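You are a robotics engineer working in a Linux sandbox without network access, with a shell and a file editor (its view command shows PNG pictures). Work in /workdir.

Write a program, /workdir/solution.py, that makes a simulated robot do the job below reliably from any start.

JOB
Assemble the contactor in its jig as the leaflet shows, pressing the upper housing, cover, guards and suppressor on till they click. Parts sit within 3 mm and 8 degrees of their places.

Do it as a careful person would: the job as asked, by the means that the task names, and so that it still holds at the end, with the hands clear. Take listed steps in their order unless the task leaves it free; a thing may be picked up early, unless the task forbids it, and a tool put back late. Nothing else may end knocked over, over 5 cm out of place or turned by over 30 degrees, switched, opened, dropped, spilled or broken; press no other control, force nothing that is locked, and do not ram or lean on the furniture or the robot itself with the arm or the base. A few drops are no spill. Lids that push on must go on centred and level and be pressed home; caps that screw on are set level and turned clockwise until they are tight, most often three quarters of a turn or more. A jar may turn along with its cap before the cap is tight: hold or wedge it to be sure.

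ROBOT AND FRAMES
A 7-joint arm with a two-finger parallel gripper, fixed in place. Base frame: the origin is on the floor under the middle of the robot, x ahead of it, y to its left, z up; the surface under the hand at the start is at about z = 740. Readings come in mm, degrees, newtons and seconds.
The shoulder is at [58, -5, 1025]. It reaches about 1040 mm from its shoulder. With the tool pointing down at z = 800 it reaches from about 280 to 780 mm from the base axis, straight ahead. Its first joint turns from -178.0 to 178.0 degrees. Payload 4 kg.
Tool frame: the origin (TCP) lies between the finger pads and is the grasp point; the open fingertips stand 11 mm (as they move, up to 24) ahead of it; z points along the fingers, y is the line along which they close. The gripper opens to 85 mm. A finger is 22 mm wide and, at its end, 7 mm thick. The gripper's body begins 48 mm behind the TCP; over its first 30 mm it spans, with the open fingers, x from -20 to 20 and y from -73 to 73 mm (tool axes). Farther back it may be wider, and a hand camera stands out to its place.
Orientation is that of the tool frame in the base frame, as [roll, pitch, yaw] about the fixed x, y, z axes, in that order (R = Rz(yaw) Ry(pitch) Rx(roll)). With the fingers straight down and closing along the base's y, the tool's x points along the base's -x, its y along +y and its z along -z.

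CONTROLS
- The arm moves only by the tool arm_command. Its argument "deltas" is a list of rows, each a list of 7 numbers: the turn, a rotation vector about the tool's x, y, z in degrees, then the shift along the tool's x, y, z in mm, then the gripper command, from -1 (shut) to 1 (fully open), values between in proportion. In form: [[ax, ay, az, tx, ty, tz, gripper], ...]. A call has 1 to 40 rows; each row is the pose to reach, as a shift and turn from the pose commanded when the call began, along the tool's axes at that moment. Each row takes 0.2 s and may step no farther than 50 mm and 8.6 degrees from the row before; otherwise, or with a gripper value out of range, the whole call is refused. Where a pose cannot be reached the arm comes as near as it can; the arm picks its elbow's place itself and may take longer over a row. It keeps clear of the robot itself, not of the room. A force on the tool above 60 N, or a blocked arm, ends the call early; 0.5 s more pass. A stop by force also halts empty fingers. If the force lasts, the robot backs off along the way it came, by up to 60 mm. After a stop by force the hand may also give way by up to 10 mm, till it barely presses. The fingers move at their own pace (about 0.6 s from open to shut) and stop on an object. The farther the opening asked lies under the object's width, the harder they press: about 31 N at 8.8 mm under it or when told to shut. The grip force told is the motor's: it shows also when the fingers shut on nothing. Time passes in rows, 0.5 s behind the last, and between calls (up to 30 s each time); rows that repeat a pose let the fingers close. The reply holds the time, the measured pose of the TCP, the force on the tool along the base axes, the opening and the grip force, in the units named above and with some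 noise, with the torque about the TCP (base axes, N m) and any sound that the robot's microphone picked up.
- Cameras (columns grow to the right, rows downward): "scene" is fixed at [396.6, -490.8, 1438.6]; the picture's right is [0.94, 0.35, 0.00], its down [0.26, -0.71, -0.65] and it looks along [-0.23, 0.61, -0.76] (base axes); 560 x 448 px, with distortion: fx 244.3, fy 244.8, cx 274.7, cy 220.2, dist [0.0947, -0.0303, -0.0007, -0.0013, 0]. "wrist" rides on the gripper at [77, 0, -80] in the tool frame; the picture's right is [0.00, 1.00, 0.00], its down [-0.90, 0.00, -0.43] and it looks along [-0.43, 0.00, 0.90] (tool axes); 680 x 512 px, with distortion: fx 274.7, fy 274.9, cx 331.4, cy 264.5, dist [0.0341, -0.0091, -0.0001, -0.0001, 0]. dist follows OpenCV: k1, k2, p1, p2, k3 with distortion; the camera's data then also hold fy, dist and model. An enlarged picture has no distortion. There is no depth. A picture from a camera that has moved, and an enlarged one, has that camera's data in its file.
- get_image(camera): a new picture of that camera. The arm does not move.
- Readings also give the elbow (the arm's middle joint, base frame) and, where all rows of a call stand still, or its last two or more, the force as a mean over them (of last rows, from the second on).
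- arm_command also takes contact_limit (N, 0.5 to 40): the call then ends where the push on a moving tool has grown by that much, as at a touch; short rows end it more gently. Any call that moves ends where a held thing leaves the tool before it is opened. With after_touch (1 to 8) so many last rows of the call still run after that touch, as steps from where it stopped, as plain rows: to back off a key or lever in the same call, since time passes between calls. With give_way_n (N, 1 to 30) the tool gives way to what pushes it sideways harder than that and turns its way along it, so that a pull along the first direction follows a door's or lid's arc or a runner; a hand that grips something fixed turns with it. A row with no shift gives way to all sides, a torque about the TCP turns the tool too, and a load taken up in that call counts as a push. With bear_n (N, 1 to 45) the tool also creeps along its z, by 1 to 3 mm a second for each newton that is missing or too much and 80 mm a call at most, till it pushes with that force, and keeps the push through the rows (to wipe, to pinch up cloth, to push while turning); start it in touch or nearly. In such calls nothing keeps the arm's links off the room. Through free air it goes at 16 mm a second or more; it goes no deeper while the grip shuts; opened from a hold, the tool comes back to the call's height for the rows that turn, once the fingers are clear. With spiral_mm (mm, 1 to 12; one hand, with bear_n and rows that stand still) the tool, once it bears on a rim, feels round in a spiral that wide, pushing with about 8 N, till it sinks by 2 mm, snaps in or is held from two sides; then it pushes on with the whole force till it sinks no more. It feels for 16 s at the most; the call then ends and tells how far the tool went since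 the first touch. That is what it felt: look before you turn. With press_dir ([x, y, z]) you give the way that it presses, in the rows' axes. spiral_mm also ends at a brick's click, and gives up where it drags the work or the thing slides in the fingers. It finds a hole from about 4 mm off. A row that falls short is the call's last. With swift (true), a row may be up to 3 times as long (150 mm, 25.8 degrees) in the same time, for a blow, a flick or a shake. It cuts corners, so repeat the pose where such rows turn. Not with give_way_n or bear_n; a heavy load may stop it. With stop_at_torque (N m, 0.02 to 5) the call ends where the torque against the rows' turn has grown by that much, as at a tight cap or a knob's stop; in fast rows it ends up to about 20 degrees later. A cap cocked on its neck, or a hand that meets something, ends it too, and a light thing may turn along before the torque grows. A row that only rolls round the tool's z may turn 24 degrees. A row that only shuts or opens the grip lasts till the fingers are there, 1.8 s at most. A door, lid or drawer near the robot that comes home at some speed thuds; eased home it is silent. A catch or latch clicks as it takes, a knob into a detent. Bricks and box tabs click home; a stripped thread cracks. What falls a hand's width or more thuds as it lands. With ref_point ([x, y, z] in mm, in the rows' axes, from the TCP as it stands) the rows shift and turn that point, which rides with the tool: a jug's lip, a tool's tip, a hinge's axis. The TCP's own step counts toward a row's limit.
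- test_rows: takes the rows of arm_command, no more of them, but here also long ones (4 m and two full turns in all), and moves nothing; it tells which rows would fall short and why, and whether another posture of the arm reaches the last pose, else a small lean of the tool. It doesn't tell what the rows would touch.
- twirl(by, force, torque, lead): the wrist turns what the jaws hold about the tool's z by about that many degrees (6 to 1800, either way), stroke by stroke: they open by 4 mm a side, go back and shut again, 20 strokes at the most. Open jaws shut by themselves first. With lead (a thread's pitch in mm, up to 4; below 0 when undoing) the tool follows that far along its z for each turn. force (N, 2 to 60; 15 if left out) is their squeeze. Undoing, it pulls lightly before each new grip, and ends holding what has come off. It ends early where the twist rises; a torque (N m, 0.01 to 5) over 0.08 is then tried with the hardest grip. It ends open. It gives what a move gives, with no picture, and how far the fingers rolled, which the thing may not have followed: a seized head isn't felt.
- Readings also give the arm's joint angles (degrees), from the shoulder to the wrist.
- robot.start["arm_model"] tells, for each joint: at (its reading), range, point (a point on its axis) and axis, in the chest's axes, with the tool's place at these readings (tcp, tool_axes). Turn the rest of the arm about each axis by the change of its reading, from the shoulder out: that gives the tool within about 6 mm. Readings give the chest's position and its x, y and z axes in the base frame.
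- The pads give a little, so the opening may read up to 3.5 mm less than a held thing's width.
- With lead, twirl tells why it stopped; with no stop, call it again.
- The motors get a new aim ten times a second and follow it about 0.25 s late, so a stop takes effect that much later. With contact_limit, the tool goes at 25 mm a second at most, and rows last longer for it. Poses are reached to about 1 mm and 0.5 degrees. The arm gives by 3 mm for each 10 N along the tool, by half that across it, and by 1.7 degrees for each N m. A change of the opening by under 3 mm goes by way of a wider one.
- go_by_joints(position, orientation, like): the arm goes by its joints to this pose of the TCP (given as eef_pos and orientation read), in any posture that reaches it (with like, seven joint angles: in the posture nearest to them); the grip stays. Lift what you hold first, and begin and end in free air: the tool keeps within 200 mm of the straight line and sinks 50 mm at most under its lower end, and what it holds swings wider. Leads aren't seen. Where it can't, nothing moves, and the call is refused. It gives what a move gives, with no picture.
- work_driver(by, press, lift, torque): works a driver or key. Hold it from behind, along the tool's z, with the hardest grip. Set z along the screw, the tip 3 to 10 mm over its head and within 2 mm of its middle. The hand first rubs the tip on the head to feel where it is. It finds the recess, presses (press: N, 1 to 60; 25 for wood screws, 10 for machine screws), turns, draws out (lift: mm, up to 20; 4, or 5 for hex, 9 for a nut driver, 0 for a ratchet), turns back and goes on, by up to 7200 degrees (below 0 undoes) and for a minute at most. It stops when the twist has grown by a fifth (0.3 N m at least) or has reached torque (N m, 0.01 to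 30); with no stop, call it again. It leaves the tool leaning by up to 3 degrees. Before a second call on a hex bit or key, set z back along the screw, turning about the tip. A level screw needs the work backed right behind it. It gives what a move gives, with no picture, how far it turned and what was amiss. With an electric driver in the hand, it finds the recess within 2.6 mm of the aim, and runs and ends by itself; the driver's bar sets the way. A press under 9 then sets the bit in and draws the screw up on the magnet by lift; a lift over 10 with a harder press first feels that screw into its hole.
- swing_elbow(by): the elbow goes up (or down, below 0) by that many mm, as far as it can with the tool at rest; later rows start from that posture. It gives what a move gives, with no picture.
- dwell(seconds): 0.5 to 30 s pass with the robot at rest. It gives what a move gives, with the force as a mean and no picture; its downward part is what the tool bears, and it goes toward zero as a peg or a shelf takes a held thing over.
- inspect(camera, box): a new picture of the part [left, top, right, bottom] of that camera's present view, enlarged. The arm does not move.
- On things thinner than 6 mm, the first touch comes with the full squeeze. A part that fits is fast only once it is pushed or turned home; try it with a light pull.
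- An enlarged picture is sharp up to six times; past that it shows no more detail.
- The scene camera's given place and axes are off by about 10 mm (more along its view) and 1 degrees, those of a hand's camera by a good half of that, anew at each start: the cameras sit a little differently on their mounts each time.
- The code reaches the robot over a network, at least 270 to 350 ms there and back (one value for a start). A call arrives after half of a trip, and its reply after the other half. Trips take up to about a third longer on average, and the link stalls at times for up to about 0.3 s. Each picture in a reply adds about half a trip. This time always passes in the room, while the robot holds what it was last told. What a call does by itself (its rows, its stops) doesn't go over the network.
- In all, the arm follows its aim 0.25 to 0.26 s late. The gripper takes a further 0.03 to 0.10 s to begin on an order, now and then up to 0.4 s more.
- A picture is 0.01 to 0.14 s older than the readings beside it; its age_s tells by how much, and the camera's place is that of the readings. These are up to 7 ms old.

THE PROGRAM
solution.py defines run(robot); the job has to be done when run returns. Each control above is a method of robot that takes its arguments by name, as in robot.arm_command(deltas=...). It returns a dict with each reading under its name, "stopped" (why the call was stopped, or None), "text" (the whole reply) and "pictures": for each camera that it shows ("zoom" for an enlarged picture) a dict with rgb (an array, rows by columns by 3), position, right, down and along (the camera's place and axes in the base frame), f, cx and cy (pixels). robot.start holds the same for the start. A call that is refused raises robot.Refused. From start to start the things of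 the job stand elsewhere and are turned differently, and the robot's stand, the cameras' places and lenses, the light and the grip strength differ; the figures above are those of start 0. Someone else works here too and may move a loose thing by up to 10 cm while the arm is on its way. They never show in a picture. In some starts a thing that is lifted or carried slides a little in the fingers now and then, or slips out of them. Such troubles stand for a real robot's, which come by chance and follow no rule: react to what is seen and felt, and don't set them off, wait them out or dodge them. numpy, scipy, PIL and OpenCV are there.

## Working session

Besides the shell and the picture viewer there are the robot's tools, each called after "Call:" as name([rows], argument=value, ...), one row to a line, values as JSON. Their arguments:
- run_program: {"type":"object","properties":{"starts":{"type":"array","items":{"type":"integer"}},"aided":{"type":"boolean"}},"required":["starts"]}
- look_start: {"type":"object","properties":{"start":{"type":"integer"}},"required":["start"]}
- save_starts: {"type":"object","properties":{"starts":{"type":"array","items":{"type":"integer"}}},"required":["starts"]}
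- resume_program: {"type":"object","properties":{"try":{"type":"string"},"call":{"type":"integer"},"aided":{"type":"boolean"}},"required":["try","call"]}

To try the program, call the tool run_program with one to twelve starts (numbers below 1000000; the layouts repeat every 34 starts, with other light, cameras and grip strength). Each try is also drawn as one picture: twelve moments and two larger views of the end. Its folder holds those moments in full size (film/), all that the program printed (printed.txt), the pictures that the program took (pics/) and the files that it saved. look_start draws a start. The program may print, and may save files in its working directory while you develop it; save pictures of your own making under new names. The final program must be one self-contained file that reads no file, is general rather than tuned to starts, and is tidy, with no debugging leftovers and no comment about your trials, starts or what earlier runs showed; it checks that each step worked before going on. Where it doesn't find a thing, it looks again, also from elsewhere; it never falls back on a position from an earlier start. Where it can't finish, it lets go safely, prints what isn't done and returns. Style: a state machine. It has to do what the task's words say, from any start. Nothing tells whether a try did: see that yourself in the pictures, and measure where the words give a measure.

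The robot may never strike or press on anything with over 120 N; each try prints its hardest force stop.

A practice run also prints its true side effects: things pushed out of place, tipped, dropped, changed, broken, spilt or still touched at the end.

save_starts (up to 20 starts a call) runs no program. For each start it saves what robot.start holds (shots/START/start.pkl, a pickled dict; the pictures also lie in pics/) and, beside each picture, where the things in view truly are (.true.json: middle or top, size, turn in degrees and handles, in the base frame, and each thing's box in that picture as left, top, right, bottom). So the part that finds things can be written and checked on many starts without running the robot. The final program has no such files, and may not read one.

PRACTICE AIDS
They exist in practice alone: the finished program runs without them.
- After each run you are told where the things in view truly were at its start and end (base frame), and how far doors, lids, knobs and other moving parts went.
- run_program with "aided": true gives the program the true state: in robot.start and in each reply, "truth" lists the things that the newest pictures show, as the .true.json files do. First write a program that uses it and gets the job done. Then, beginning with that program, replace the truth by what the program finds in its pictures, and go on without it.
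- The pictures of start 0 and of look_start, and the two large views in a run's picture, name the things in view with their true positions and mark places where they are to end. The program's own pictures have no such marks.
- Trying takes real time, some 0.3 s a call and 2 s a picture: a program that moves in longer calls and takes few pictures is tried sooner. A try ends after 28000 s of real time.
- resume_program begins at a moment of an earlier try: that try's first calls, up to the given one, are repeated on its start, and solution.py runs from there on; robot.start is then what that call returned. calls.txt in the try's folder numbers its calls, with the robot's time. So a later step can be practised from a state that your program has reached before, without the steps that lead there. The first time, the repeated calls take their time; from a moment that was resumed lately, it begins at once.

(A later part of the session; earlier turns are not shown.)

```bash
cd /workdir && ls -la . src dev && wc -l src/*.py
```

```text
.:
total 40
drwxr-xr-x  8 agent agent 4096 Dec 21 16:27 .
drwxr-xr-x 22 root  root  4096 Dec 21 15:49 ..
drwxr-xr-x  2 agent agent 4096 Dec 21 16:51 dev
drwxr-xr-x  2 agent agent 4096 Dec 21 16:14 pics
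drwxr-xr-x 19 agent agent 4096 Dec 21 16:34 runs
drwxr-xr-x 26 agent agent 4096 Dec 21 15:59 shots
-rw-r--r--  1 agent agent 3865 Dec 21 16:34 solution.py
drwxr-xr-x  2 agent agent 4096 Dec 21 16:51 src
drwxr-xr-x  3 agent agent 4096 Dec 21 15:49 start0

dev:
total 132
drwxr-xr-x 2 agent agent  4096 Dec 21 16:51 .
drwxr-xr-x 8 agent agent  4096 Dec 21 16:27 ..
-rw-r--r-- 1 agent agent  2127 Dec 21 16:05 base.py
-rw-r--r-- 1 agent agent  2066 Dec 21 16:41 cal.pkl
-rw-r--r-- 1 agent agent   244 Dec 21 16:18 cal0.pkl
-rw-r--r-- 1 agent agent  1246 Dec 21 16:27 lib.py
-rw-r--r-- 1 agent agent  1096 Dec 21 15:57 mont.py
-rw-r--r-- 1 agent agent  2546 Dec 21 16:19 rect.py
-rw-r--r-- 1 agent agent 54226 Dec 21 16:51 sol.py
-rw-r--r-- 1 agent agent  1334 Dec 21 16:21 t1.py
-rw-r--r-- 1 agent agent   666 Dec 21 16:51 t10.py
-rw-r--r-- 1 agent agent  2962 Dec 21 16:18 t2.py
-rw-r--r-- 1 agent agent  1184 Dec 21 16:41 t3.py
-rw-r--r-- 1 agent agent   546 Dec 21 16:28 t4.py
-rw-r--r-- 1 agent agent   791 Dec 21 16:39 t5.py
-rw-r--r-- 1 agent agent   817 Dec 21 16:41 t6.py
-rw-r--r-- 1 agent agent  1483 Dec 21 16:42 t7.py
-rw-r--r-- 1 agent agent  1015 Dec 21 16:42 t8.py
-rw-r--r-- 1 agent agent  2168 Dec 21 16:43 t9.py
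-rw-r--r-- 1 agent agent  2954 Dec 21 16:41 tune.py

src:
total 72
drwxr-xr-x 2 agent agent  4096 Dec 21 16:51 .
drwxr-xr-x 8 agent agent  4096 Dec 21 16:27 ..
-rw-r--r-- 1 agent agent  2363 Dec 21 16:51 1_head.py
-rw-r--r-- 1 agent agent 14468 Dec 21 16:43 2_shapes.py
-rw-r--r-- 1 agent agent 16406 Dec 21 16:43 3_vision.py
-rw-r--r-- 1 agent agent  4834 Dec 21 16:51 4_bench.py
-rw-r--r-- 1 agent agent 16155 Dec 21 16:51 5_plan.py
   85 src/1_head.py
  258 src/2_shapes.py
  323 src/3_vision.py
  102 src/4_bench.py
  321 src/5_plan.py
 1089 total
```

```bash
cd /workdir && cat src/1_head.py src/2_shapes.py
```

```text
"""Assemble the CK-25 contactor in its jig, in the order of the leaflet.

Every part is known by a small model of blocks. The hand camera is calibrated on the jig, and
parts are found and measured by fitting the edges of their models to its pictures. A planner picks
grasps that are free both where a part lies and where it goes, and sets a part down in between if
it has to be righted or brought nearer. A state machine (class Job) takes each part from the
table to its seat and checks every step by sight and by touch.

Lengths are in mm, angles in degrees, forces in newtons. Poses are 4 x 4 matrices.
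"""
import functools
import itertools
import math
from dataclasses import dataclass

import cv2
import numpy as np
from numpy.lib.stride_tricks import sliding_window_view
from scipy.optimize import least_squares
from scipy.spatial import ConvexHull
from scipy.spatial.transform import Rotation


# ---------------------------------------------------------------- poses

def pose(xyz=(0, 0, 0), rx=0, ry=0, rz=0):
    T = np.eye(4)
    T[:3, :3] = Rotation.from_euler('xyz', [rx, ry, rz], degrees=True).as_matrix()
    T[:3, 3] = xyz
    return T


def inv(T):
    out = np.eye(4)
    out[:3, :3] = T[:3, :3].T
    out[:3, 3] = -T[:3, :3].T @ T[:3, 3]
    return out


def apply(T, points):
    return np.asarray(points, float) @ T[:3, :3].T + T[:3, 3]


def shifted(T, by):
    out = T.copy()
    out[:3, 3] += by
    return out


def twisted(T, twist, about):
    """T shifted by twist[:3] and turned by the rotation vector twist[3:] (radians) about a point."""
    out = np.eye(4)
    out[:3, :3] = Rotation.from_rotvec(twist[3:]).as_matrix()
    out[:3, 3] = about + twist[:3] - out[:3, :3] @ about
    return out @ T


def turn_between(A, B):
    """The rotation vector, in the outer frame, that takes the axes of A to those of B."""
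    return Rotation.from_matrix(B[:3, :3] @ A[:3, :3].T).as_rotvec(degrees=True)


def norm(v):
    return float(np.linalg.norm(v))


def unit(v):
    return v / np.maximum(np.linalg.norm(v, axis=-1, keepdims=True), 1e-9)


def wrap(angle):
    return (angle + 180) % 360 - 180


def heading(v):
    return math.degrees(math.atan2(v[1], v[0]))


def lean(axis):
    """The angle between a unit vector and the vertical line."""
    return math.degrees(math.acos(min(1.0, abs(axis[2]))))


UP = np.array([0.0, 0.0, 1.0])


# ---------------------------------------------------------------- models of the things

BLACK, GREY, WHITE, CREAM, COPPER, BRASS, GREEN, BLUE, PLAIN = range(9)
FACES = ((0, 2, 3, 1), (4, 5, 7, 6), (0, 1, 5, 4), (2, 6, 7, 3), (0, 4, 6, 2), (1, 3, 7, 5))


def span(size):
    return size if isinstance(size, tuple) else (-size, size)


def spans(size):
    """A half width gives one span about the middle; a list [from, to] gives it and its mirror image."""
    return [tuple(size), (-size[1], -size[0])] if isinstance(size, list) else [span(size)]


def blocks(x, y, z, colour, bevel=0.4, taper=(0, 0), funnel=False):
    """Blocks as (eight corners, colour, bevel). taper draws the top face in; funnel: on the inner side only."""
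    def drawn_in(ends, by):
        inner = [not funnel or abs(end) < abs(other) for end, other in (ends, ends[::-1])]
        return ends, (ends[0] + by * inner[0], ends[1] - by * inner[1])

    out = []
    for xs, ys in itertools.product(spans(x), spans(y)):
        levels = zip(drawn_in(xs, taper[0]), drawn_in(ys, taper[1]), z)
        out.append((np.array([(a, b, c) for xs, ys, c in levels for b in ys for a in xs], float), colour, bevel))
    return out


def patches(x, y, z, colour=PLAIN):
    """Level rectangles (labels, mouths of pockets) as (outline, colour)."""
    return [(np.array([(a, c, z), (b, c, z), (b, d, z), (a, d, z)], float), colour)
            for (a, b), (c, d) in itertools.product(spans(x), spans(y))]


def disc(x, y, z, radius, colour=PLAIN):
    a = np.linspace(0, 2 * math.pi, 12, endpoint=False)
    radius *= 1.025
    return [(np.c_[x + radius * np.cos(a), y + radius * np.sin(a), np.full(12, z)], colour)]


def stations(a, b, pitch, margin=0.0):
    """Evenly spread points on the line from a to b; with no margin, its ends are among them."""
    length = norm(b - a)
    if margin == 0:
        return np.linspace(a, b, math.ceil(length / pitch) + 1)
    if length <= 2 * margin:
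        return (a + b)[None] / 2
    n = max(1, round((length - 2 * margin) / pitch))
    return a + (margin + (np.arange(n) + 0.5) / n * (length - 2 * margin))[:, None] * (b - a) / length


class Shape:
    """A thing as convex blocks, flat marks and wire, with sample points on its edges and faces."""

    def __init__(self, solids, marks=(), wire=None, see_through=False):
        self.corners = np.array([s[0] for s in solids])
        self.bounds = np.array([self.corners.min((0, 1)), self.corners.max((0, 1))])
        self.middle = self.bounds.mean(0)
        self.radius = norm(self.bounds[1] - self.middle)
        self.see_through = see_through
        quads = self.corners[:, FACES]
        self.normals = unit(np.cross(quads[:, :, 2] - quads[:, :, 0], quads[:, :, 3] - quads[:, :, 1]))
        self.offsets = (self.normals * quads[:, :, 0]).sum(-1)
        self.pitch = float(np.clip(self.radius / 16, 1.0, 6.0))
        self.skin = np.concatenate([self._grid(q, float(np.clip(self.radius / 20, 1.5, 7)), 0)
                                    for q in quads.reshape(-1, 4, 3)])
        self.skin = self.skin[~self.contains(self.skin, -0.3)]
        self._sample_edges([] if see_through else solids, marks, wire)
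        self._sample_faces([] if see_through else solids, marks)

    @staticmethod
    def _grid(quad, pitch, margin):
        near, far = stations(quad[0], quad[1], pitch, margin), stations(quad[3], quad[2], pitch, margin)
        far = far[np.linspace(0, len(far) - 1, len(near)).round().astype(int)]
        return np.concatenate([stations(a, b, pitch, margin) for a, b in zip(near, far)])

    def _sample_edges(self, solids, marks, wire):
        rows = []                       # point, direction, both faces' normals, bevel, wire radius
        for (corners, _, bevel), normals in zip(solids, self.normals):
            for f, g in itertools.combinations(range(6), 2):
                ends = corners[sorted(set(FACES[f]) & set(FACES[g]))]
                if len(ends) == 2 and norm(ends[1] - ends[0]) > 2.2:
                    rows += [(*p, *unit(ends[1] - ends[0]), *normals[f], *normals[g], bevel, 0)
                             for p in stations(*ends, self.pitch, 0.8)
                             if not self.contains(p + 0.3 * np.array([normals[f], normals[g]])
                                                  - 0.1 * (normals[f] + normals[g])).any()]
        for outline, _ in marks:
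            normal = unit(np.cross(outline[1] - outline[0], outline[2] - outline[1]))
            for a, b in zip(outline, np.roll(outline, -1, 0)):
                rows += [(*p, *unit(b - a), *normal, *normal, 0, 0) for p in stations(a, b, self.pitch, 0.5)]
        if wire is not None:
            line, radius = wire
            rows += [(*(a + b) / 2, *unit(b - a), *UP, *UP, 0, side * radius)
                     for a, b in zip(line, line[1:]) for side in (-1, 1)]
        rows = np.array(rows).reshape(-1, 14)
        self.edge, self.along, self.face_a, self.face_b = np.split(rows[:, :12], 4, 1)
        self.bevel, self.wire = rows[:, 12], rows[:, 13]

    def _sample_faces(self, solids, marks):
        rows = np.array([(*p, *normal, colour)
                         for (corners, colour, _), normals in zip(solids, self.normals)
                         for face, normal in zip(FACES, normals)
                         for p in self._grid(corners[list(face)], 1.6 * self.pitch, 0.5)]).reshape(-1, 7)
        for outline, colour in marks:
            low, high = outline.min(0), outline.max(0)
            rows[np.all((rows[:, :3] > low - 0.8) & (rows[:, :3] < high + 0.8), 1), 6] = PLAIN
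            inset = np.minimum((high - low) / 2 - 0.1, 0.8)
            rows[np.all((rows[:, :3] > low + inset) & (rows[:, :3] < high - inset), 1), 6] = colour
        rows = rows[(rows[:, 6] != PLAIN) & ~self.contains(rows[:, :3] + 0.3 * rows[:, 3:6])]
        self.spot, self.spot_normal, self.spot_colour = rows[:, :3], rows[:, 3:6], rows[:, 6].astype(int)

    def contains(self, points, margin=0.0):
        depth = np.einsum('kfi,ni->nkf', self.normals, points) - self.offsets
        return (depth.max(2) < margin).any(1)

    def hides(self, points, eye, margin=0.0):
        """Which of the points the blocks hide from the eye (all in the shape's own frame)."""
        if self.see_through or not len(points):
            return np.zeros(len(points), bool)
        planes = self.normals.transpose(1, 0, 2).reshape(-1, 3).astype(np.float32)
        offsets = (self.offsets.T.reshape(-1) + margin).astype(np.float32)
        start = (planes @ points.T.astype(np.float32) - offsets[:, None]).reshape(6, -1, len(points))
        rate = (planes @ eye.astype(np.float32) - offsets).reshape(6, -1, 1) - start
        cut = -start / np.where(np.abs(rate) < 1e-6, 1e-6, rate)
        enter = np.where(rate < -1e-6, cut, 0).max(0)
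        leave = np.where(rate >= -1e-6, cut, 1).min(0)
        return (np.maximum(enter, 0) < np.minimum(leave, 1)).any(0)


def helix(radius, bottom, top, turns, pitch):
    """The middle line of a spring's wire; the turns at its ends lie flat."""
    t = np.linspace(0, turns, int(turns * 36))
    z = np.clip((bottom + top) / 2 + pitch * (t - turns / 2), bottom, top)
    return np.c_[radius * np.cos(2 * math.pi * t), radius * np.sin(2 * math.pi * t), z]


POLES = (-15.0, 0.0, 15.0)

JIG = Shape(blocks(65, 49.6, (0, 10), GREY, 0.6) + blocks(46.5, [27.5, 35.5], (10, 17), WHITE, 0)
            + blocks(46.5, [27.5, 35.5], (17, 20), WHITE, 0, (0, 2.4), True)
            + blocks([38.5, 46.5], 27.5, (10, 17), WHITE, 0)
            + blocks([38.5, 46.5], 27.5, (17, 20), WHITE, 0, (2.4, 0), True),
            patches(38, (-47.5, -38.5), 10, BRASS))
LONG_RACK = Shape(blocks(16, 62, (0, 10), WHITE), [m for y in (-40, 0, 40) for m in patches(5.5, (y - 3, y + 3), 10)])
SHORT_RACK = Shape(blocks(22, 12.2, (0, 8), WHITE), patches(7.7, 4.7, 8))
LEAFLET = Shape(blocks(210, (0, 196), (0, 270), PLAIN, 0, (0, 192), True))
FINGER = Shape(blocks(11, (0, 7), (-37.5, 0), PLAIN) + blocks(8, (7, 13), (-45, -7.5), PLAIN)
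               + blocks(14, (0, 33), (-75, -37.5), PLAIN))
LOWER = Shape(blocks(38, 27, (0, 3), BLACK) + blocks([26.5, 38], 27, (3, 34), BLACK)
              + blocks([15, 26.5], [23.5, 27], (3, 34), BLACK) + blocks(15, [23.5, 27], (3, 12.5), BLACK)
              + blocks([26.5, 34], 23, (34, 46), BLACK, 2) + blocks([19.5, 26.5], [8.5, 12.5], (3, 44), BLACK, 1.5))
CORE = Shape(blocks(26, 8, (0, 10), GREY, 0.2) + blocks([18, 26], 8, (10, 29), GREY, 0.1)
             + blocks(7, 8, (10, 29), GREY, 0.1) + blocks([18, 26], 8, (29, 30), GREY, 0, (1.1, 1.2))
             + blocks(7, 8, (29, 30), GREY, 0, (1.1, 1.2)))
COIL = Shape(blocks(17, 19, (0, 2), WHITE) + blocks(16, 18, (2, 17), COPPER, 1) + blocks(17, 19, (17, 19), WHITE)
             + blocks([9, 13.4], 2, (19, 22.8), WHITE, 1) + blocks(2, [9.2, 13.4], (19, 22.8), WHITE, 1),
             patches(7.5, 8.5, 19))
SPRING = Shape(blocks(15.5, 5, (0, 14), PLAIN) + blocks(5, 15.5, (0, 14), PLAIN)
               + blocks(11.7, 11.7, (0, 14), PLAIN), wire=(helix(14.6, 0.9, 13.1, 4.5, 3.7), 0.8), see_through=True)
CARRIER = Shape(blocks([18, 26], 8, (0, 8), GREY, 0.8) + blocks(7, 8, (0, 8), GREY, 0.8) + blocks(26, 8, (8, 16), GREY)
                + blocks(10, 21, (16, 24), CREAM, 0) + blocks(10, 21, (24, 33), CREAM, 0, (2.3, 2)),
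                [m for y in POLES for m in patches(5.3, (y - 2.8, y + 2.8), 33)])
UPPER = Shape(blocks(38, 27, (0, 21), BLACK) + blocks(45, 27, (21, 30), BLACK, 0.7)
              + blocks([12, 22], [20, 24], (30, 36), BLACK, 1.3),
              [m for y in POLES for m in patches([27.6, 42.4], (y - 5.9, y + 5.9), 30)] + patches(10.8, 21.8, 30))
TERMINAL = Shape(blocks((2, 14), 4.5, (0, 1), BRASS, 0, (-1, -1)) + blocks((1, 15), 5.5, (1, 17), BRASS, 0.3)
                 + blocks((-15, 1), 4, (6.3, 9), COPPER), disc(8, 0, 17.3, 4) + disc(-11.7, 0, 9.4, 2.7))
BRIDGE = Shape(blocks(5, 2.5, (0, 8), CREAM, 0.6) + blocks(18, 4, (8, 10.4), COPPER)
               + blocks(6, 4, (10.4, 22), CREAM, 0.9))
COVER = Shape(blocks(25, [24.3, 27], (0, 22), GREY) + blocks([22, 25], 24.3, (4, 22), GREY)
              + blocks(25, 27, (22, 30), GREY, 0.8),
              patches(18, [15, 22], 30, WHITE) + patches(7.3, 4.3, 30))
GUARD = Shape(blocks(9.5, [23, 27], (0, 15), GREEN, 0.6) + blocks(9.5, [6.3, 8.7], (2, 15), GREEN)
              + blocks(9.5, 27, (15, 19), GREEN, 0.7), [m for y in POLES for m in disc(0, y, 19, 3.3)])
SUPPRESSOR = Shape(blocks(7, 4, (0, 5), PLAIN) + blocks(14, 9, (5, 20), BLUE, 1), disc(0, 0, 20.2, 2))


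class Kind:
    """A kind of part: its model, its telling colour, and in how many turns about z it is the same."""

    def __init__(self, name, shape, colour, folds=2):
        self.name, self.shape, self.colour = name, shape, colour
        self.twins = [pose(rz=360 / folds * k) for k in range(folds)]
        if shape.see_through:
            self.twins += [T @ pose((0, 0, shape.bounds[1, 2]), rx=180) for T in self.twins]
        self.axes = [np.arange(low + 0.5, high) for low, high in np.round(shape.bounds.T * 2) / 2]
        self.filled = np.array([shape.contains(np.array(list(itertools.product([x], *self.axes[1:]))))
                                for x in self.axes[0]]).reshape([len(a) for a in self.axes])
        self.centre = np.array([a[i].mean() for a, i in zip(self.axes, np.nonzero(self.filled))])
        self.rests = self._rests()
        top = (shape.spot_colour == colour) & (shape.spot_normal[:, 2] > 0.9)
        self.colour_area = max(60, top.sum() * (1.6 * shape.pitch) ** 2)

    def _rests(self):
        """The poses in which the part can lie on a level surface; the first one is upright."""
        corners, rests = self.shape.corners.reshape(-1, 3), []
        for down in sorted(ConvexHull(corners).equations[:, :3], key=lambda n: n[2]):
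            T = np.eye(4)
            T[:3, :3] = Rotation.align_vectors([-UP], [down])[0].as_matrix()
            T[:3, 3] = -np.r_[apply(T, self.centre)[:2], apply(T, corners)[:, 2].min()]
            foot = apply(T, corners)[apply(T, corners)[:, 2] < 0.05, :2]
            footing = -ConvexHull(foot).equations[:, 2].max() / apply(T, self.centre)[2]
            if footing > 0.09 and not (rests and self.rest_of(T, rests)[1] < 12):
                rests.append(T)
        return rests

    def rest_of(self, T, rests=None):
        """The number of the rest that a pose is nearest to, and by how many degrees it is tilted from it."""
        likeness = [max(T[2, :3] @ (rest @ twin)[2, :3] for twin in self.twins) for rest in rests or self.rests]
        return int(np.argmax(likeness)), math.degrees(math.acos(min(1.0, max(likeness))))

    def turns(self, step, rest=0):
        """The turns about the vertical that it takes to try every look of the part."""
        alike = rest == 0 and len(self.twins) > 1
        return [pose(rz=a) for a in np.arange(0, 180 if alike else 360, 60 if self.shape.see_through else step)]


KINDS = {kind.name: kind for kind in (
    Kind('lower housing', LOWER, BLACK), Kind('core', CORE, GREY), Kind('coil', COIL, COPPER),
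    Kind('spring', SPRING, PLAIN, 12), Kind('carrier', CARRIER, CREAM), Kind('upper housing', UPPER, BLACK),
    Kind('terminal', TERMINAL, COPPER, 1), Kind('bridge', BRIDGE, COPPER), Kind('cover', COVER, GREY),
    Kind('guard', GUARD, GREEN), Kind('suppressor', SUPPRESSOR, BLUE))}


@dataclass(eq=False)
class Thing:
    """A part as last seen."""
    kind: Kind
    pose: np.ndarray
    score: float = 0.0

    @property
    def middle(self):
        return apply(self.pose, self.kind.shape.middle)

    @property
    def body(self):
        return self.kind.shape, self.pose

    def overlaps(self, other):
        """Whether two sightings claim the same room."""
        if norm(self.middle - other.middle) > self.kind.shape.radius + other.kind.shape.radius:
            return False
        for a, b in ((self, other), (other, self)):
            points = apply(inv(b.pose) @ a.pose, a.kind.shape.skin[::8])
            if np.mean(np.all((points > b.kind.shape.bounds[0] - 1) & (points < b.kind.shape.bounds[1] + 1), 1)) > 0.25:
                return True
        return False


def fingertip(opening):
    """How far the fingertips stand ahead of the TCP."""
    return math.sqrt(57.15 ** 2 - (opening / 2 - 5.5) ** 2) - 32.9


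def fingers(tool, opening):
    return [(FINGER, tool @ pose(rz=side) @ pose((0, opening / 2, fingertip(opening)))) for side in (0, 180)]
```

```bash
cd /workdir && cat src/3_vision.py
```

```text
# ---------------------------------------------------------------- measuring in pictures

# Per colour: the middle and the spread of log brightness, log red/green and log green/blue, against the table.
COLOURS = np.array([[-1.9, 0.0, 0.0, 0.75, 0.25, 0.25], [-0.6, -0.05, -0.08, 0.3, 0.09, 0.1],
                    [0.0, 0.0, 0.02, 0.25, 0.07, 0.08], [-0.2, 0.03, 0.2, 0.35, 0.07, 0.09],
                    [-0.6, 0.55, 0.6, 0.6, 0.25, 0.4], [-0.35, 0.13, 0.8, 0.5, 0.11, 0.45],
                    [-0.5, -0.8, 0.4, 0.6, 0.4, 0.25], [-0.9, -0.55, -0.6, 0.6, 0.35, 0.3]], np.float32)
ON_TABLE = (30, 30, 0.25, 0.25, 0.25, 30)       # how far a fit may stray: shifts, then turns
FREE = (30, 30, 30, 30, 30, 30)
FAINT_EDGE = 0.03
TABLE, TABLE_SLACK = 740.0, 5.0


class View:
    """One enlarged picture with the pose of the camera (x right, y down, z ahead) that took it."""

    def __init__(self, picture, camera, cast, hand=()):
        self.rgb, self.camera, self.hand = picture['rgb'], camera, list(hand)
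        self.f, self.centre = picture['f'], np.array([picture['cx'], picture['cy']])
        self.size = np.array(self.rgb.shape[1::-1])
        self.log = np.log(cv2.GaussianBlur(self.rgb.astype(np.float32), (0, 0), 0.7) + 25)
        self.white = (cast * np.percentile(self.rgb[::4, ::4, 1], 85)).astype(np.float32)
        self._colours = None

    @property
    def eye(self):
        return self.camera[:3, 3]

    def project(self, points):
        q = (points - self.eye) @ self.camera[:3, :3]
        return q[..., :2] / np.maximum(q[..., 2:], 1) * self.f + self.centre

    def shows(self, points, margin=3):
        uv = self.project(points)
        return np.all((uv > margin) & (uv < self.size - 1 - margin), -1)

    def scale(self, point):
        """Pixels per mm at a point."""
        return self.f / max((point - self.eye) @ self.camera[:3, 2], 1)

    def on_level(self, uv, z):
        ray = np.concatenate([(uv - self.centre) / self.f, np.ones(np.shape(uv)[:-1] + (1,))], -1)
        ray = ray @ self.camera[:3, :3].T
        return self.eye + ray * (z - self.eye[2]) / ray[..., 2:]

    def sample(self, image, points):
        uv = self.project(points).astype(np.float32).reshape(len(points), -1, 2)
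        values = cv2.remap(image, uv[..., 0], uv[..., 1], cv2.INTER_LINEAR, borderMode=cv2.BORDER_REPLICATE)
        return values.reshape(points.shape[:-1] + image.shape[2:])

    def likeness(self, rgb):
        """How much each pixel looks like each colour, from 0 to 1 (colours first)."""
        c = np.log((rgb + 6) / self.white)
        features = np.stack([c[..., 1], c[..., 0] - c[..., 1], c[..., 1] - c[..., 2]], -1)
        return np.stack([np.exp(-0.5 * np.square(np.square((features - k[:3]) / k[3:]).sum(-1) / 2.5))
                         for k in COLOURS])

    @property
    def colours(self):
        if self._colours is None:
            self._colours = self.likeness(cv2.GaussianBlur(self.rgb.astype(np.float32), (0, 0), 0.8))
        return self._colours


def hidden(view, points, blockers):
    out = ~view.shows(points)
    for shape, T in view.hand + list(blockers):
        ray = unit(points - view.eye)
        centre = apply(T, shape.middle) - view.eye
        near = ~out & (np.linalg.norm(np.cross(ray, centre), axis=1) < shape.radius + 1)
        if near.any():
            back = inv(T)
            out[near] = shape.hides(apply(back, points[near]), apply(back, view.eye), 0.1)
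    return out


def visible_edges(view, shape, T, blockers=(), every=1):
    """Points on the edges in sight: place, direction, direction across (as seen) and weight."""
    eye = apply(inv(T), view.eye)
    point, along, a, b, bevel, wire = (v[::every] for v in (shape.edge, shape.along, shape.face_a,
                                                            shape.face_b, shape.bevel, shape.wire))
    sight = unit(eye - point)
    across = np.cross(sight, along)
    foreshortening = np.linalg.norm(across, axis=1)
    across = unit(across)
    facing_a, facing_b = (sight * a).sum(1), (sight * b).sum(1)
    outline = facing_a * facing_b < 0
    out_a, out_b = (across * a).sum(1), (across * b).sum(1)
    cut = np.where(outline, np.where(np.abs(out_a) < np.abs(out_b), out_a, out_b), (out_a + out_b) / 2)
    seen = (foreshortening > 0.35) & ((np.maximum(facing_a, facing_b) > 0.1) | (wire != 0))
    seen[seen] = ~shape.hides((point + 0.25 * (a + b))[seen], eye)
    point = apply(T, point + (wire - bevel * cut)[:, None] * across)
    seen[seen] = ~hidden(view, (point + 0.5 * (a + b) @ T[:3, :3].T)[seen], blockers)
    weight = np.where(outline | (np.abs(a - b).sum(1) == 0), 1.0, 0.3) * foreshortening
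    return point[seen], along[seen] @ T[:3, :3].T, across[seen] @ T[:3, :3].T, weight[seen]


def visible_spots(view, shape, T, blockers=(), every=1):
    """Points on the faces in sight: place, colour and weight."""
    eye = apply(inv(T), view.eye)
    point, normal = shape.spot[::every], shape.spot_normal[::every]
    facing = (unit(eye - point) * normal).sum(1)
    point = point + 0.3 * normal
    seen = facing > 0.25
    seen[seen] = ~shape.hides(point[seen], eye)
    point = apply(T, point)
    seen[seen] = ~hidden(view, point[seen], blockers)
    return point[seen], shape.spot_colour[::every][seen], facing[seen]


class Edges:
    """The steps in brightness or colour that a picture has near each visible edge of a model."""

    def __init__(self, view, shape, T, reach, blockers=()):
        self.point, along, self.across, self.weight = visible_edges(view, shape, T, blockers)
        self.pixel = 1 / view.scale(apply(T, shape.middle))
        step = max(0.6 * self.pixel, reach / 20)
        count = int(reach / step) + 3
        self.offset = np.zeros((len(self.point), 2 * count - 3))
        self.strength = self.offset.copy()
        if not len(self.point):
            return
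        offsets = np.arange(-count, count + 1) * step
        lengthwise = np.linspace(-0.4, 0.4, 3) * shape.pitch
        grid = (self.point[:, None, None] + offsets[:, None, None] * self.across[:, None, None]
                + lengthwise[:, None] * along[:, None, None])
        profile = view.sample(view.log, grid).mean(2)
        slope = np.sqrt(np.square(profile[:, 2:] - profile[:, :-2]).mean(2))
        before, here, after = slope[:, :-2], slope[:, 1:-1], slope[:, 2:]
        peak = (here >= before) & (here > after) & (here > FAINT_EDGE / 2)
        fraction = 0.5 * (before - after) / np.minimum(before - 2 * here + after, -1e-9)
        self.offset = offsets[2:-2] + np.clip(fraction, -0.5, 0.5) * step
        self.strength = np.where(peak, here / (here + 2 * FAINT_EDGE), 0)

    def nearest(self, expected, spread):
        """The likeliest step for each point: its offset and how much it counts."""
        merit = self.strength * np.exp(-0.5 * np.square((self.offset - expected[:, None]) / spread))
        rows, best = np.arange(len(merit)), merit.argmax(1)
        return self.offset[rows, best], merit[rows, best] * self.weight

    def jacobian(self, about):
        return np.c_[self.across, np.cross(self.point - about, self.across)]


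def stiffness(slack, axes):
    """The weight that holds a twist near zero, from its slack along and about the given axes."""
    rotate = np.kron(np.eye(2), axes)
    return rotate @ np.diag(1 / np.square(np.r_[slack[:3], np.radians(slack[3:])])) @ rotate.T


def fit(views, shape, T, slack=ON_TABLE, axes=np.eye(3), blockers=(), reach=2.5, anchor=None):
    """Draw the pose T onto the edges in the pictures; slack tells how far it may stray from the anchor."""
    anchor = T if anchor is None else anchor
    prior = stiffness(slack, axes)
    for reach in (reach, reach / 2, reach / 3):
        about = apply(T, shape.middle)
        found = [Edges(view, shape, T, max(reach, 2.5 / view.scale(about)), blockers) for view in views]
        if sum(len(edges.point) for edges in found) < 10:
            break
        strayed = np.r_[about - apply(anchor, shape.middle), np.radians(turn_between(anchor, T))]
        twist = np.zeros(6)
        for share in (0.7, 0.5, 0.35, 0.25):
            left, right = prior.copy(), -prior @ strayed
            for edges in found:
                J, spread = edges.jacobian(about), max(share * reach, 0.2, 0.8 * edges.pixel)
                offset, weight = edges.nearest(J @ twist, spread)
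                left += J.T * weight @ J / (4 * spread ** 2)
                right += J.T * weight @ offset / (4 * spread ** 2)
            twist = np.linalg.solve(left, right)
        T = twisted(T, twist, about)
    return T


def agreement(view, shape, T, blockers=()):
    """How well the picture bears out the edges and the colours of a model, from 0 to 1 each."""
    spread = max(0.35, 1.0 / view.scale(apply(T, shape.middle)))
    edges = Edges(view, shape, T, 3 * spread, blockers)
    if len(edges.point) < 10:
        return 0.0, 0.0
    edge = edges.nearest(np.zeros(len(edges.point)), spread)[1].sum() / edges.weight.sum()
    point, colour, weight = visible_spots(view, shape, T, blockers)
    if len(point) < 4:
        return edge, edge
    u, v = view.project(point).round().astype(int).T
    like = view.colours[colour, v, u] * weight
    shares = [(like[colour == c].sum(), weight[colour == c].sum()) for c in set(colour)]
    return edge, sum(a / b ** 0.5 for a, b in shares) / sum(b ** 0.5 for _, b in shares)


def search(view, shape, poses, within, blockers=(), keep=3):
    """Slide the model over the picture in each of the poses; the best few, as (score, shift in pixels, pose)."""
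    centre = np.mean([apply(T, shape.middle) for T in poses], 0)
    cell = float(np.clip(shape.radius / 22, 0.7, 1.6))
    zoom = min(1.0, 1 / (cell * view.scale(centre)))
    slide = int(within * view.scale(centre) * zoom) + 1
    half = slide + int(1.5 * (shape.radius + 8) * view.scale(centre) * zoom)
    origin = view.project(centre) - half / zoom
    warp = np.array([[zoom, 0, -zoom * origin[0]], [0, zoom, -zoom * origin[1]]])
    rgb = cv2.warpAffine(cv2.GaussianBlur(view.rgb, (0, 0), 0.45 / zoom), warp, (2 * half + 1,) * 2,
                         borderMode=cv2.BORDER_REPLICATE).astype(np.float32)
    log = np.log(rgb + 25)
    gx, gy = cv2.Sobel(log, -1, 1, 0) / 4, cv2.Sobel(log, -1, 0, 1) / 4
    total = np.sqrt((gx * gx + gy * gy).mean(2)) + 1e-6
    maps = []
    for angle in np.arange(12) * math.pi / 12:
        part = np.sqrt(np.square(gx * math.cos(angle) + gy * math.sin(angle)).mean(2))
        strength = (part / total) ** 8 * total ** 2 / (total ** 2 + (3 * FAINT_EDGE) ** 2)
        maps.append(cv2.GaussianBlur(strength, (0, 0), 0.8) * 1.3)
    windows = sliding_window_view(np.concatenate([maps, view.likeness(rgb)]), (2 * slide + 1,) * 2, (1, 2))
    found = []
    for T in poses:
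        point, along, _, weight = visible_edges(view, shape, T, blockers, 2)
        if len(point) < 8:
            continue
        run = view.project(point + along) - view.project(point)
        layer = np.round(np.arctan2(run[:, 0], -run[:, 1]) * 12 / math.pi).astype(int) % 12
        weight = weight / weight.sum()
        spot, colour, facing = visible_spots(view, shape, T, blockers, 2)
        if len(spot):
            point, layer = np.r_[point, spot], np.r_[layer, 12 + colour]
            facing = facing / np.sqrt(np.bincount(colour, facing)[colour])
            weight = np.r_[0.6 * weight, 0.4 * facing / facing.sum()]
        corner = np.round((view.project(point) - origin) * zoom).astype(int) - slide
        u, v = np.clip(corner, 0, windows.shape[1] - 1).T
        score = np.tensordot(weight.astype(np.float32), windows[layer, v, u], 1)
        v, u = np.unravel_index(score.argmax(), score.shape)
        found.append((float(score[v, u]), (np.array([u, v]) - slide) / zoom, T))
    return sorted(found, key=lambda f: -f[0])[:keep]


def slid(view, shape, T, shift):
    """The pose T, moved level so that its picture moves by shift."""
    centre = apply(T, shape.middle)
    return shifted(T, view.on_level(view.project(centre) + shift, centre[2]) - centre)



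def calibrate(shots, mount, jig):
    """The camera's mount on the tool and the jig's pose, from pictures of the jig: (tool pose, view) each."""
    corners = np.array(list(itertools.product((-50, 50), (-40, 40), (10, 20))), float)
    sightings = []
    for tool, view in shots:
        view.camera = tool @ mount
        found = search(view, JIG, [jig], 22)
        if found:
            T = fit([view], JIG, fit([view], JIG, slid(view, JIG, jig, found[0][1]), FREE, reach=4), FREE, reach=1.5)
            if agreement(view, JIG, T)[0] > 0.33:
                sightings.append((tool, apply(inv(view.camera) @ T, corners)))
    if len(sightings) < 4:
        return None

    def poses(x):
        return mount @ pose(x[:3], *x[3:6]), pose((*jig[:2, 3] + x[6:8], TABLE + x[8]), rz=heading(jig[:, 0]) + x[9])

    def misfit(x):
        on_tool, T = poses(x)
        expected = np.array([apply(inv(tool @ on_tool) @ T, corners) for tool, _ in sightings])
        seen = np.array([points for _, points in sightings])
        return np.r_[(np.cross(unit(seen), expected) / 0.3).ravel() / 2, x / [8, 8, 8, 2, 2, 2, 30, 30, TABLE_SLACK, 10]]

    best = least_squares(misfit, np.zeros(10), loss='soft_l1')
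    return (*poses(best.x), 0.6 * math.sqrt(3 * np.mean(np.square(best.fun[:-10]))))


def covered(view, bodies, grow):
    """A mask of the picture: where the given bodies stand, grown by so many pixels."""
    mask = np.zeros(view.rgb.shape[:2], np.uint8)
    for shape, T in bodies:
        for block in apply(T, shape.corners):
            if ((block - view.eye) @ view.camera[:3, 2]).min() > 5:
                cv2.fillConvexPoly(mask, cv2.convexHull(view.project(block).round().astype(np.int32)), 1)
    return cv2.dilate(mask, np.ones((2 * grow + 1,) * 2, np.uint8)) > 0


def peaks(image, width, floor, apart, most):
    """The highest spots of an image, smoothed over width, that lie apart from each other."""
    image = cv2.GaussianBlur(image.astype(np.float32), (0, 0), width / 2.5)
    found = []
    while len(found) < most and image.max() > floor:
        v, u = np.unravel_index(image.argmax(), image.shape)
        found.append(np.array([u, v], float))
        cv2.circle(image, (int(u), int(v)), int(apart), 0, -1)
    return found


def clues(view, kind, level, free, by_colour):
    """Places where a part may lie: patches of its colour, or else anything that stands out."""
    scale = view.scale(view.on_level(view.centre * 0 + view.size / 2, level))
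    if by_colour:
        found = peaks(view.colours[kind.colour] * free, scale * kind.colour_area ** 0.5, 0.2,
                      scale * kind.shape.radius * 0.8, 10)
    else:
        gx, gy = cv2.Sobel(view.log, -1, 1, 0) / 4, cv2.Sobel(view.log, -1, 0, 1) / 4
        steps = np.sqrt((gx * gx + gy * gy).mean(2)) > 1.5 * FAINT_EDGE
        found = peaks(steps * free, scale * 28, 0.05, scale * 24, 8)
    return [view.on_level(uv, level + kind.shape.bounds[1, 2] * 0.6) for uv in found]


def grade(views, shape, T, blockers=()):
    return float(np.mean([np.dot(agreement(view, shape, T, blockers), (0.7, 0.3)) for view in views]))


def match(view, kind, poses, within, blockers=(), keep=2):
    """The best sighting of a part that lies level in about one of the poses."""
    best = Thing(kind, poses[0])
    for _, shift, T in search(view, kind.shape, poses, within, blockers, keep):
        T = fit([view], kind.shape, slid(view, kind.shape, T, shift), blockers=blockers)
        best = max(best, Thing(kind, T, grade([view], kind.shape, T, blockers)), key=lambda thing: thing.score)
    return best


def lying(kind, place, level, rests, step=15):
    """Poses of a part in the given rests, turned every way, with its middle over a place."""
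    poses = [turn @ kind.rests[rest] for rest in rests for turn in kind.turns(step, rest)]
    return [shifted(T, np.r_[place[:2] - apply(T, kind.shape.middle)[:2], level]) for T in poses]


def sightings(view, kind, level, free, by_colour, rests):
    """All that may be a part of this kind in the free part of a picture."""
    found = [match(view, kind, lying(kind, place, level, rests), 0.5 * kind.shape.radius + 5)
             for place in clues(view, kind, level, free, by_colour)]
    return [thing for thing in found if not hidden(view, apply(thing.pose, kind.shape.corners.reshape(-1, 3)), ()).any()]
```

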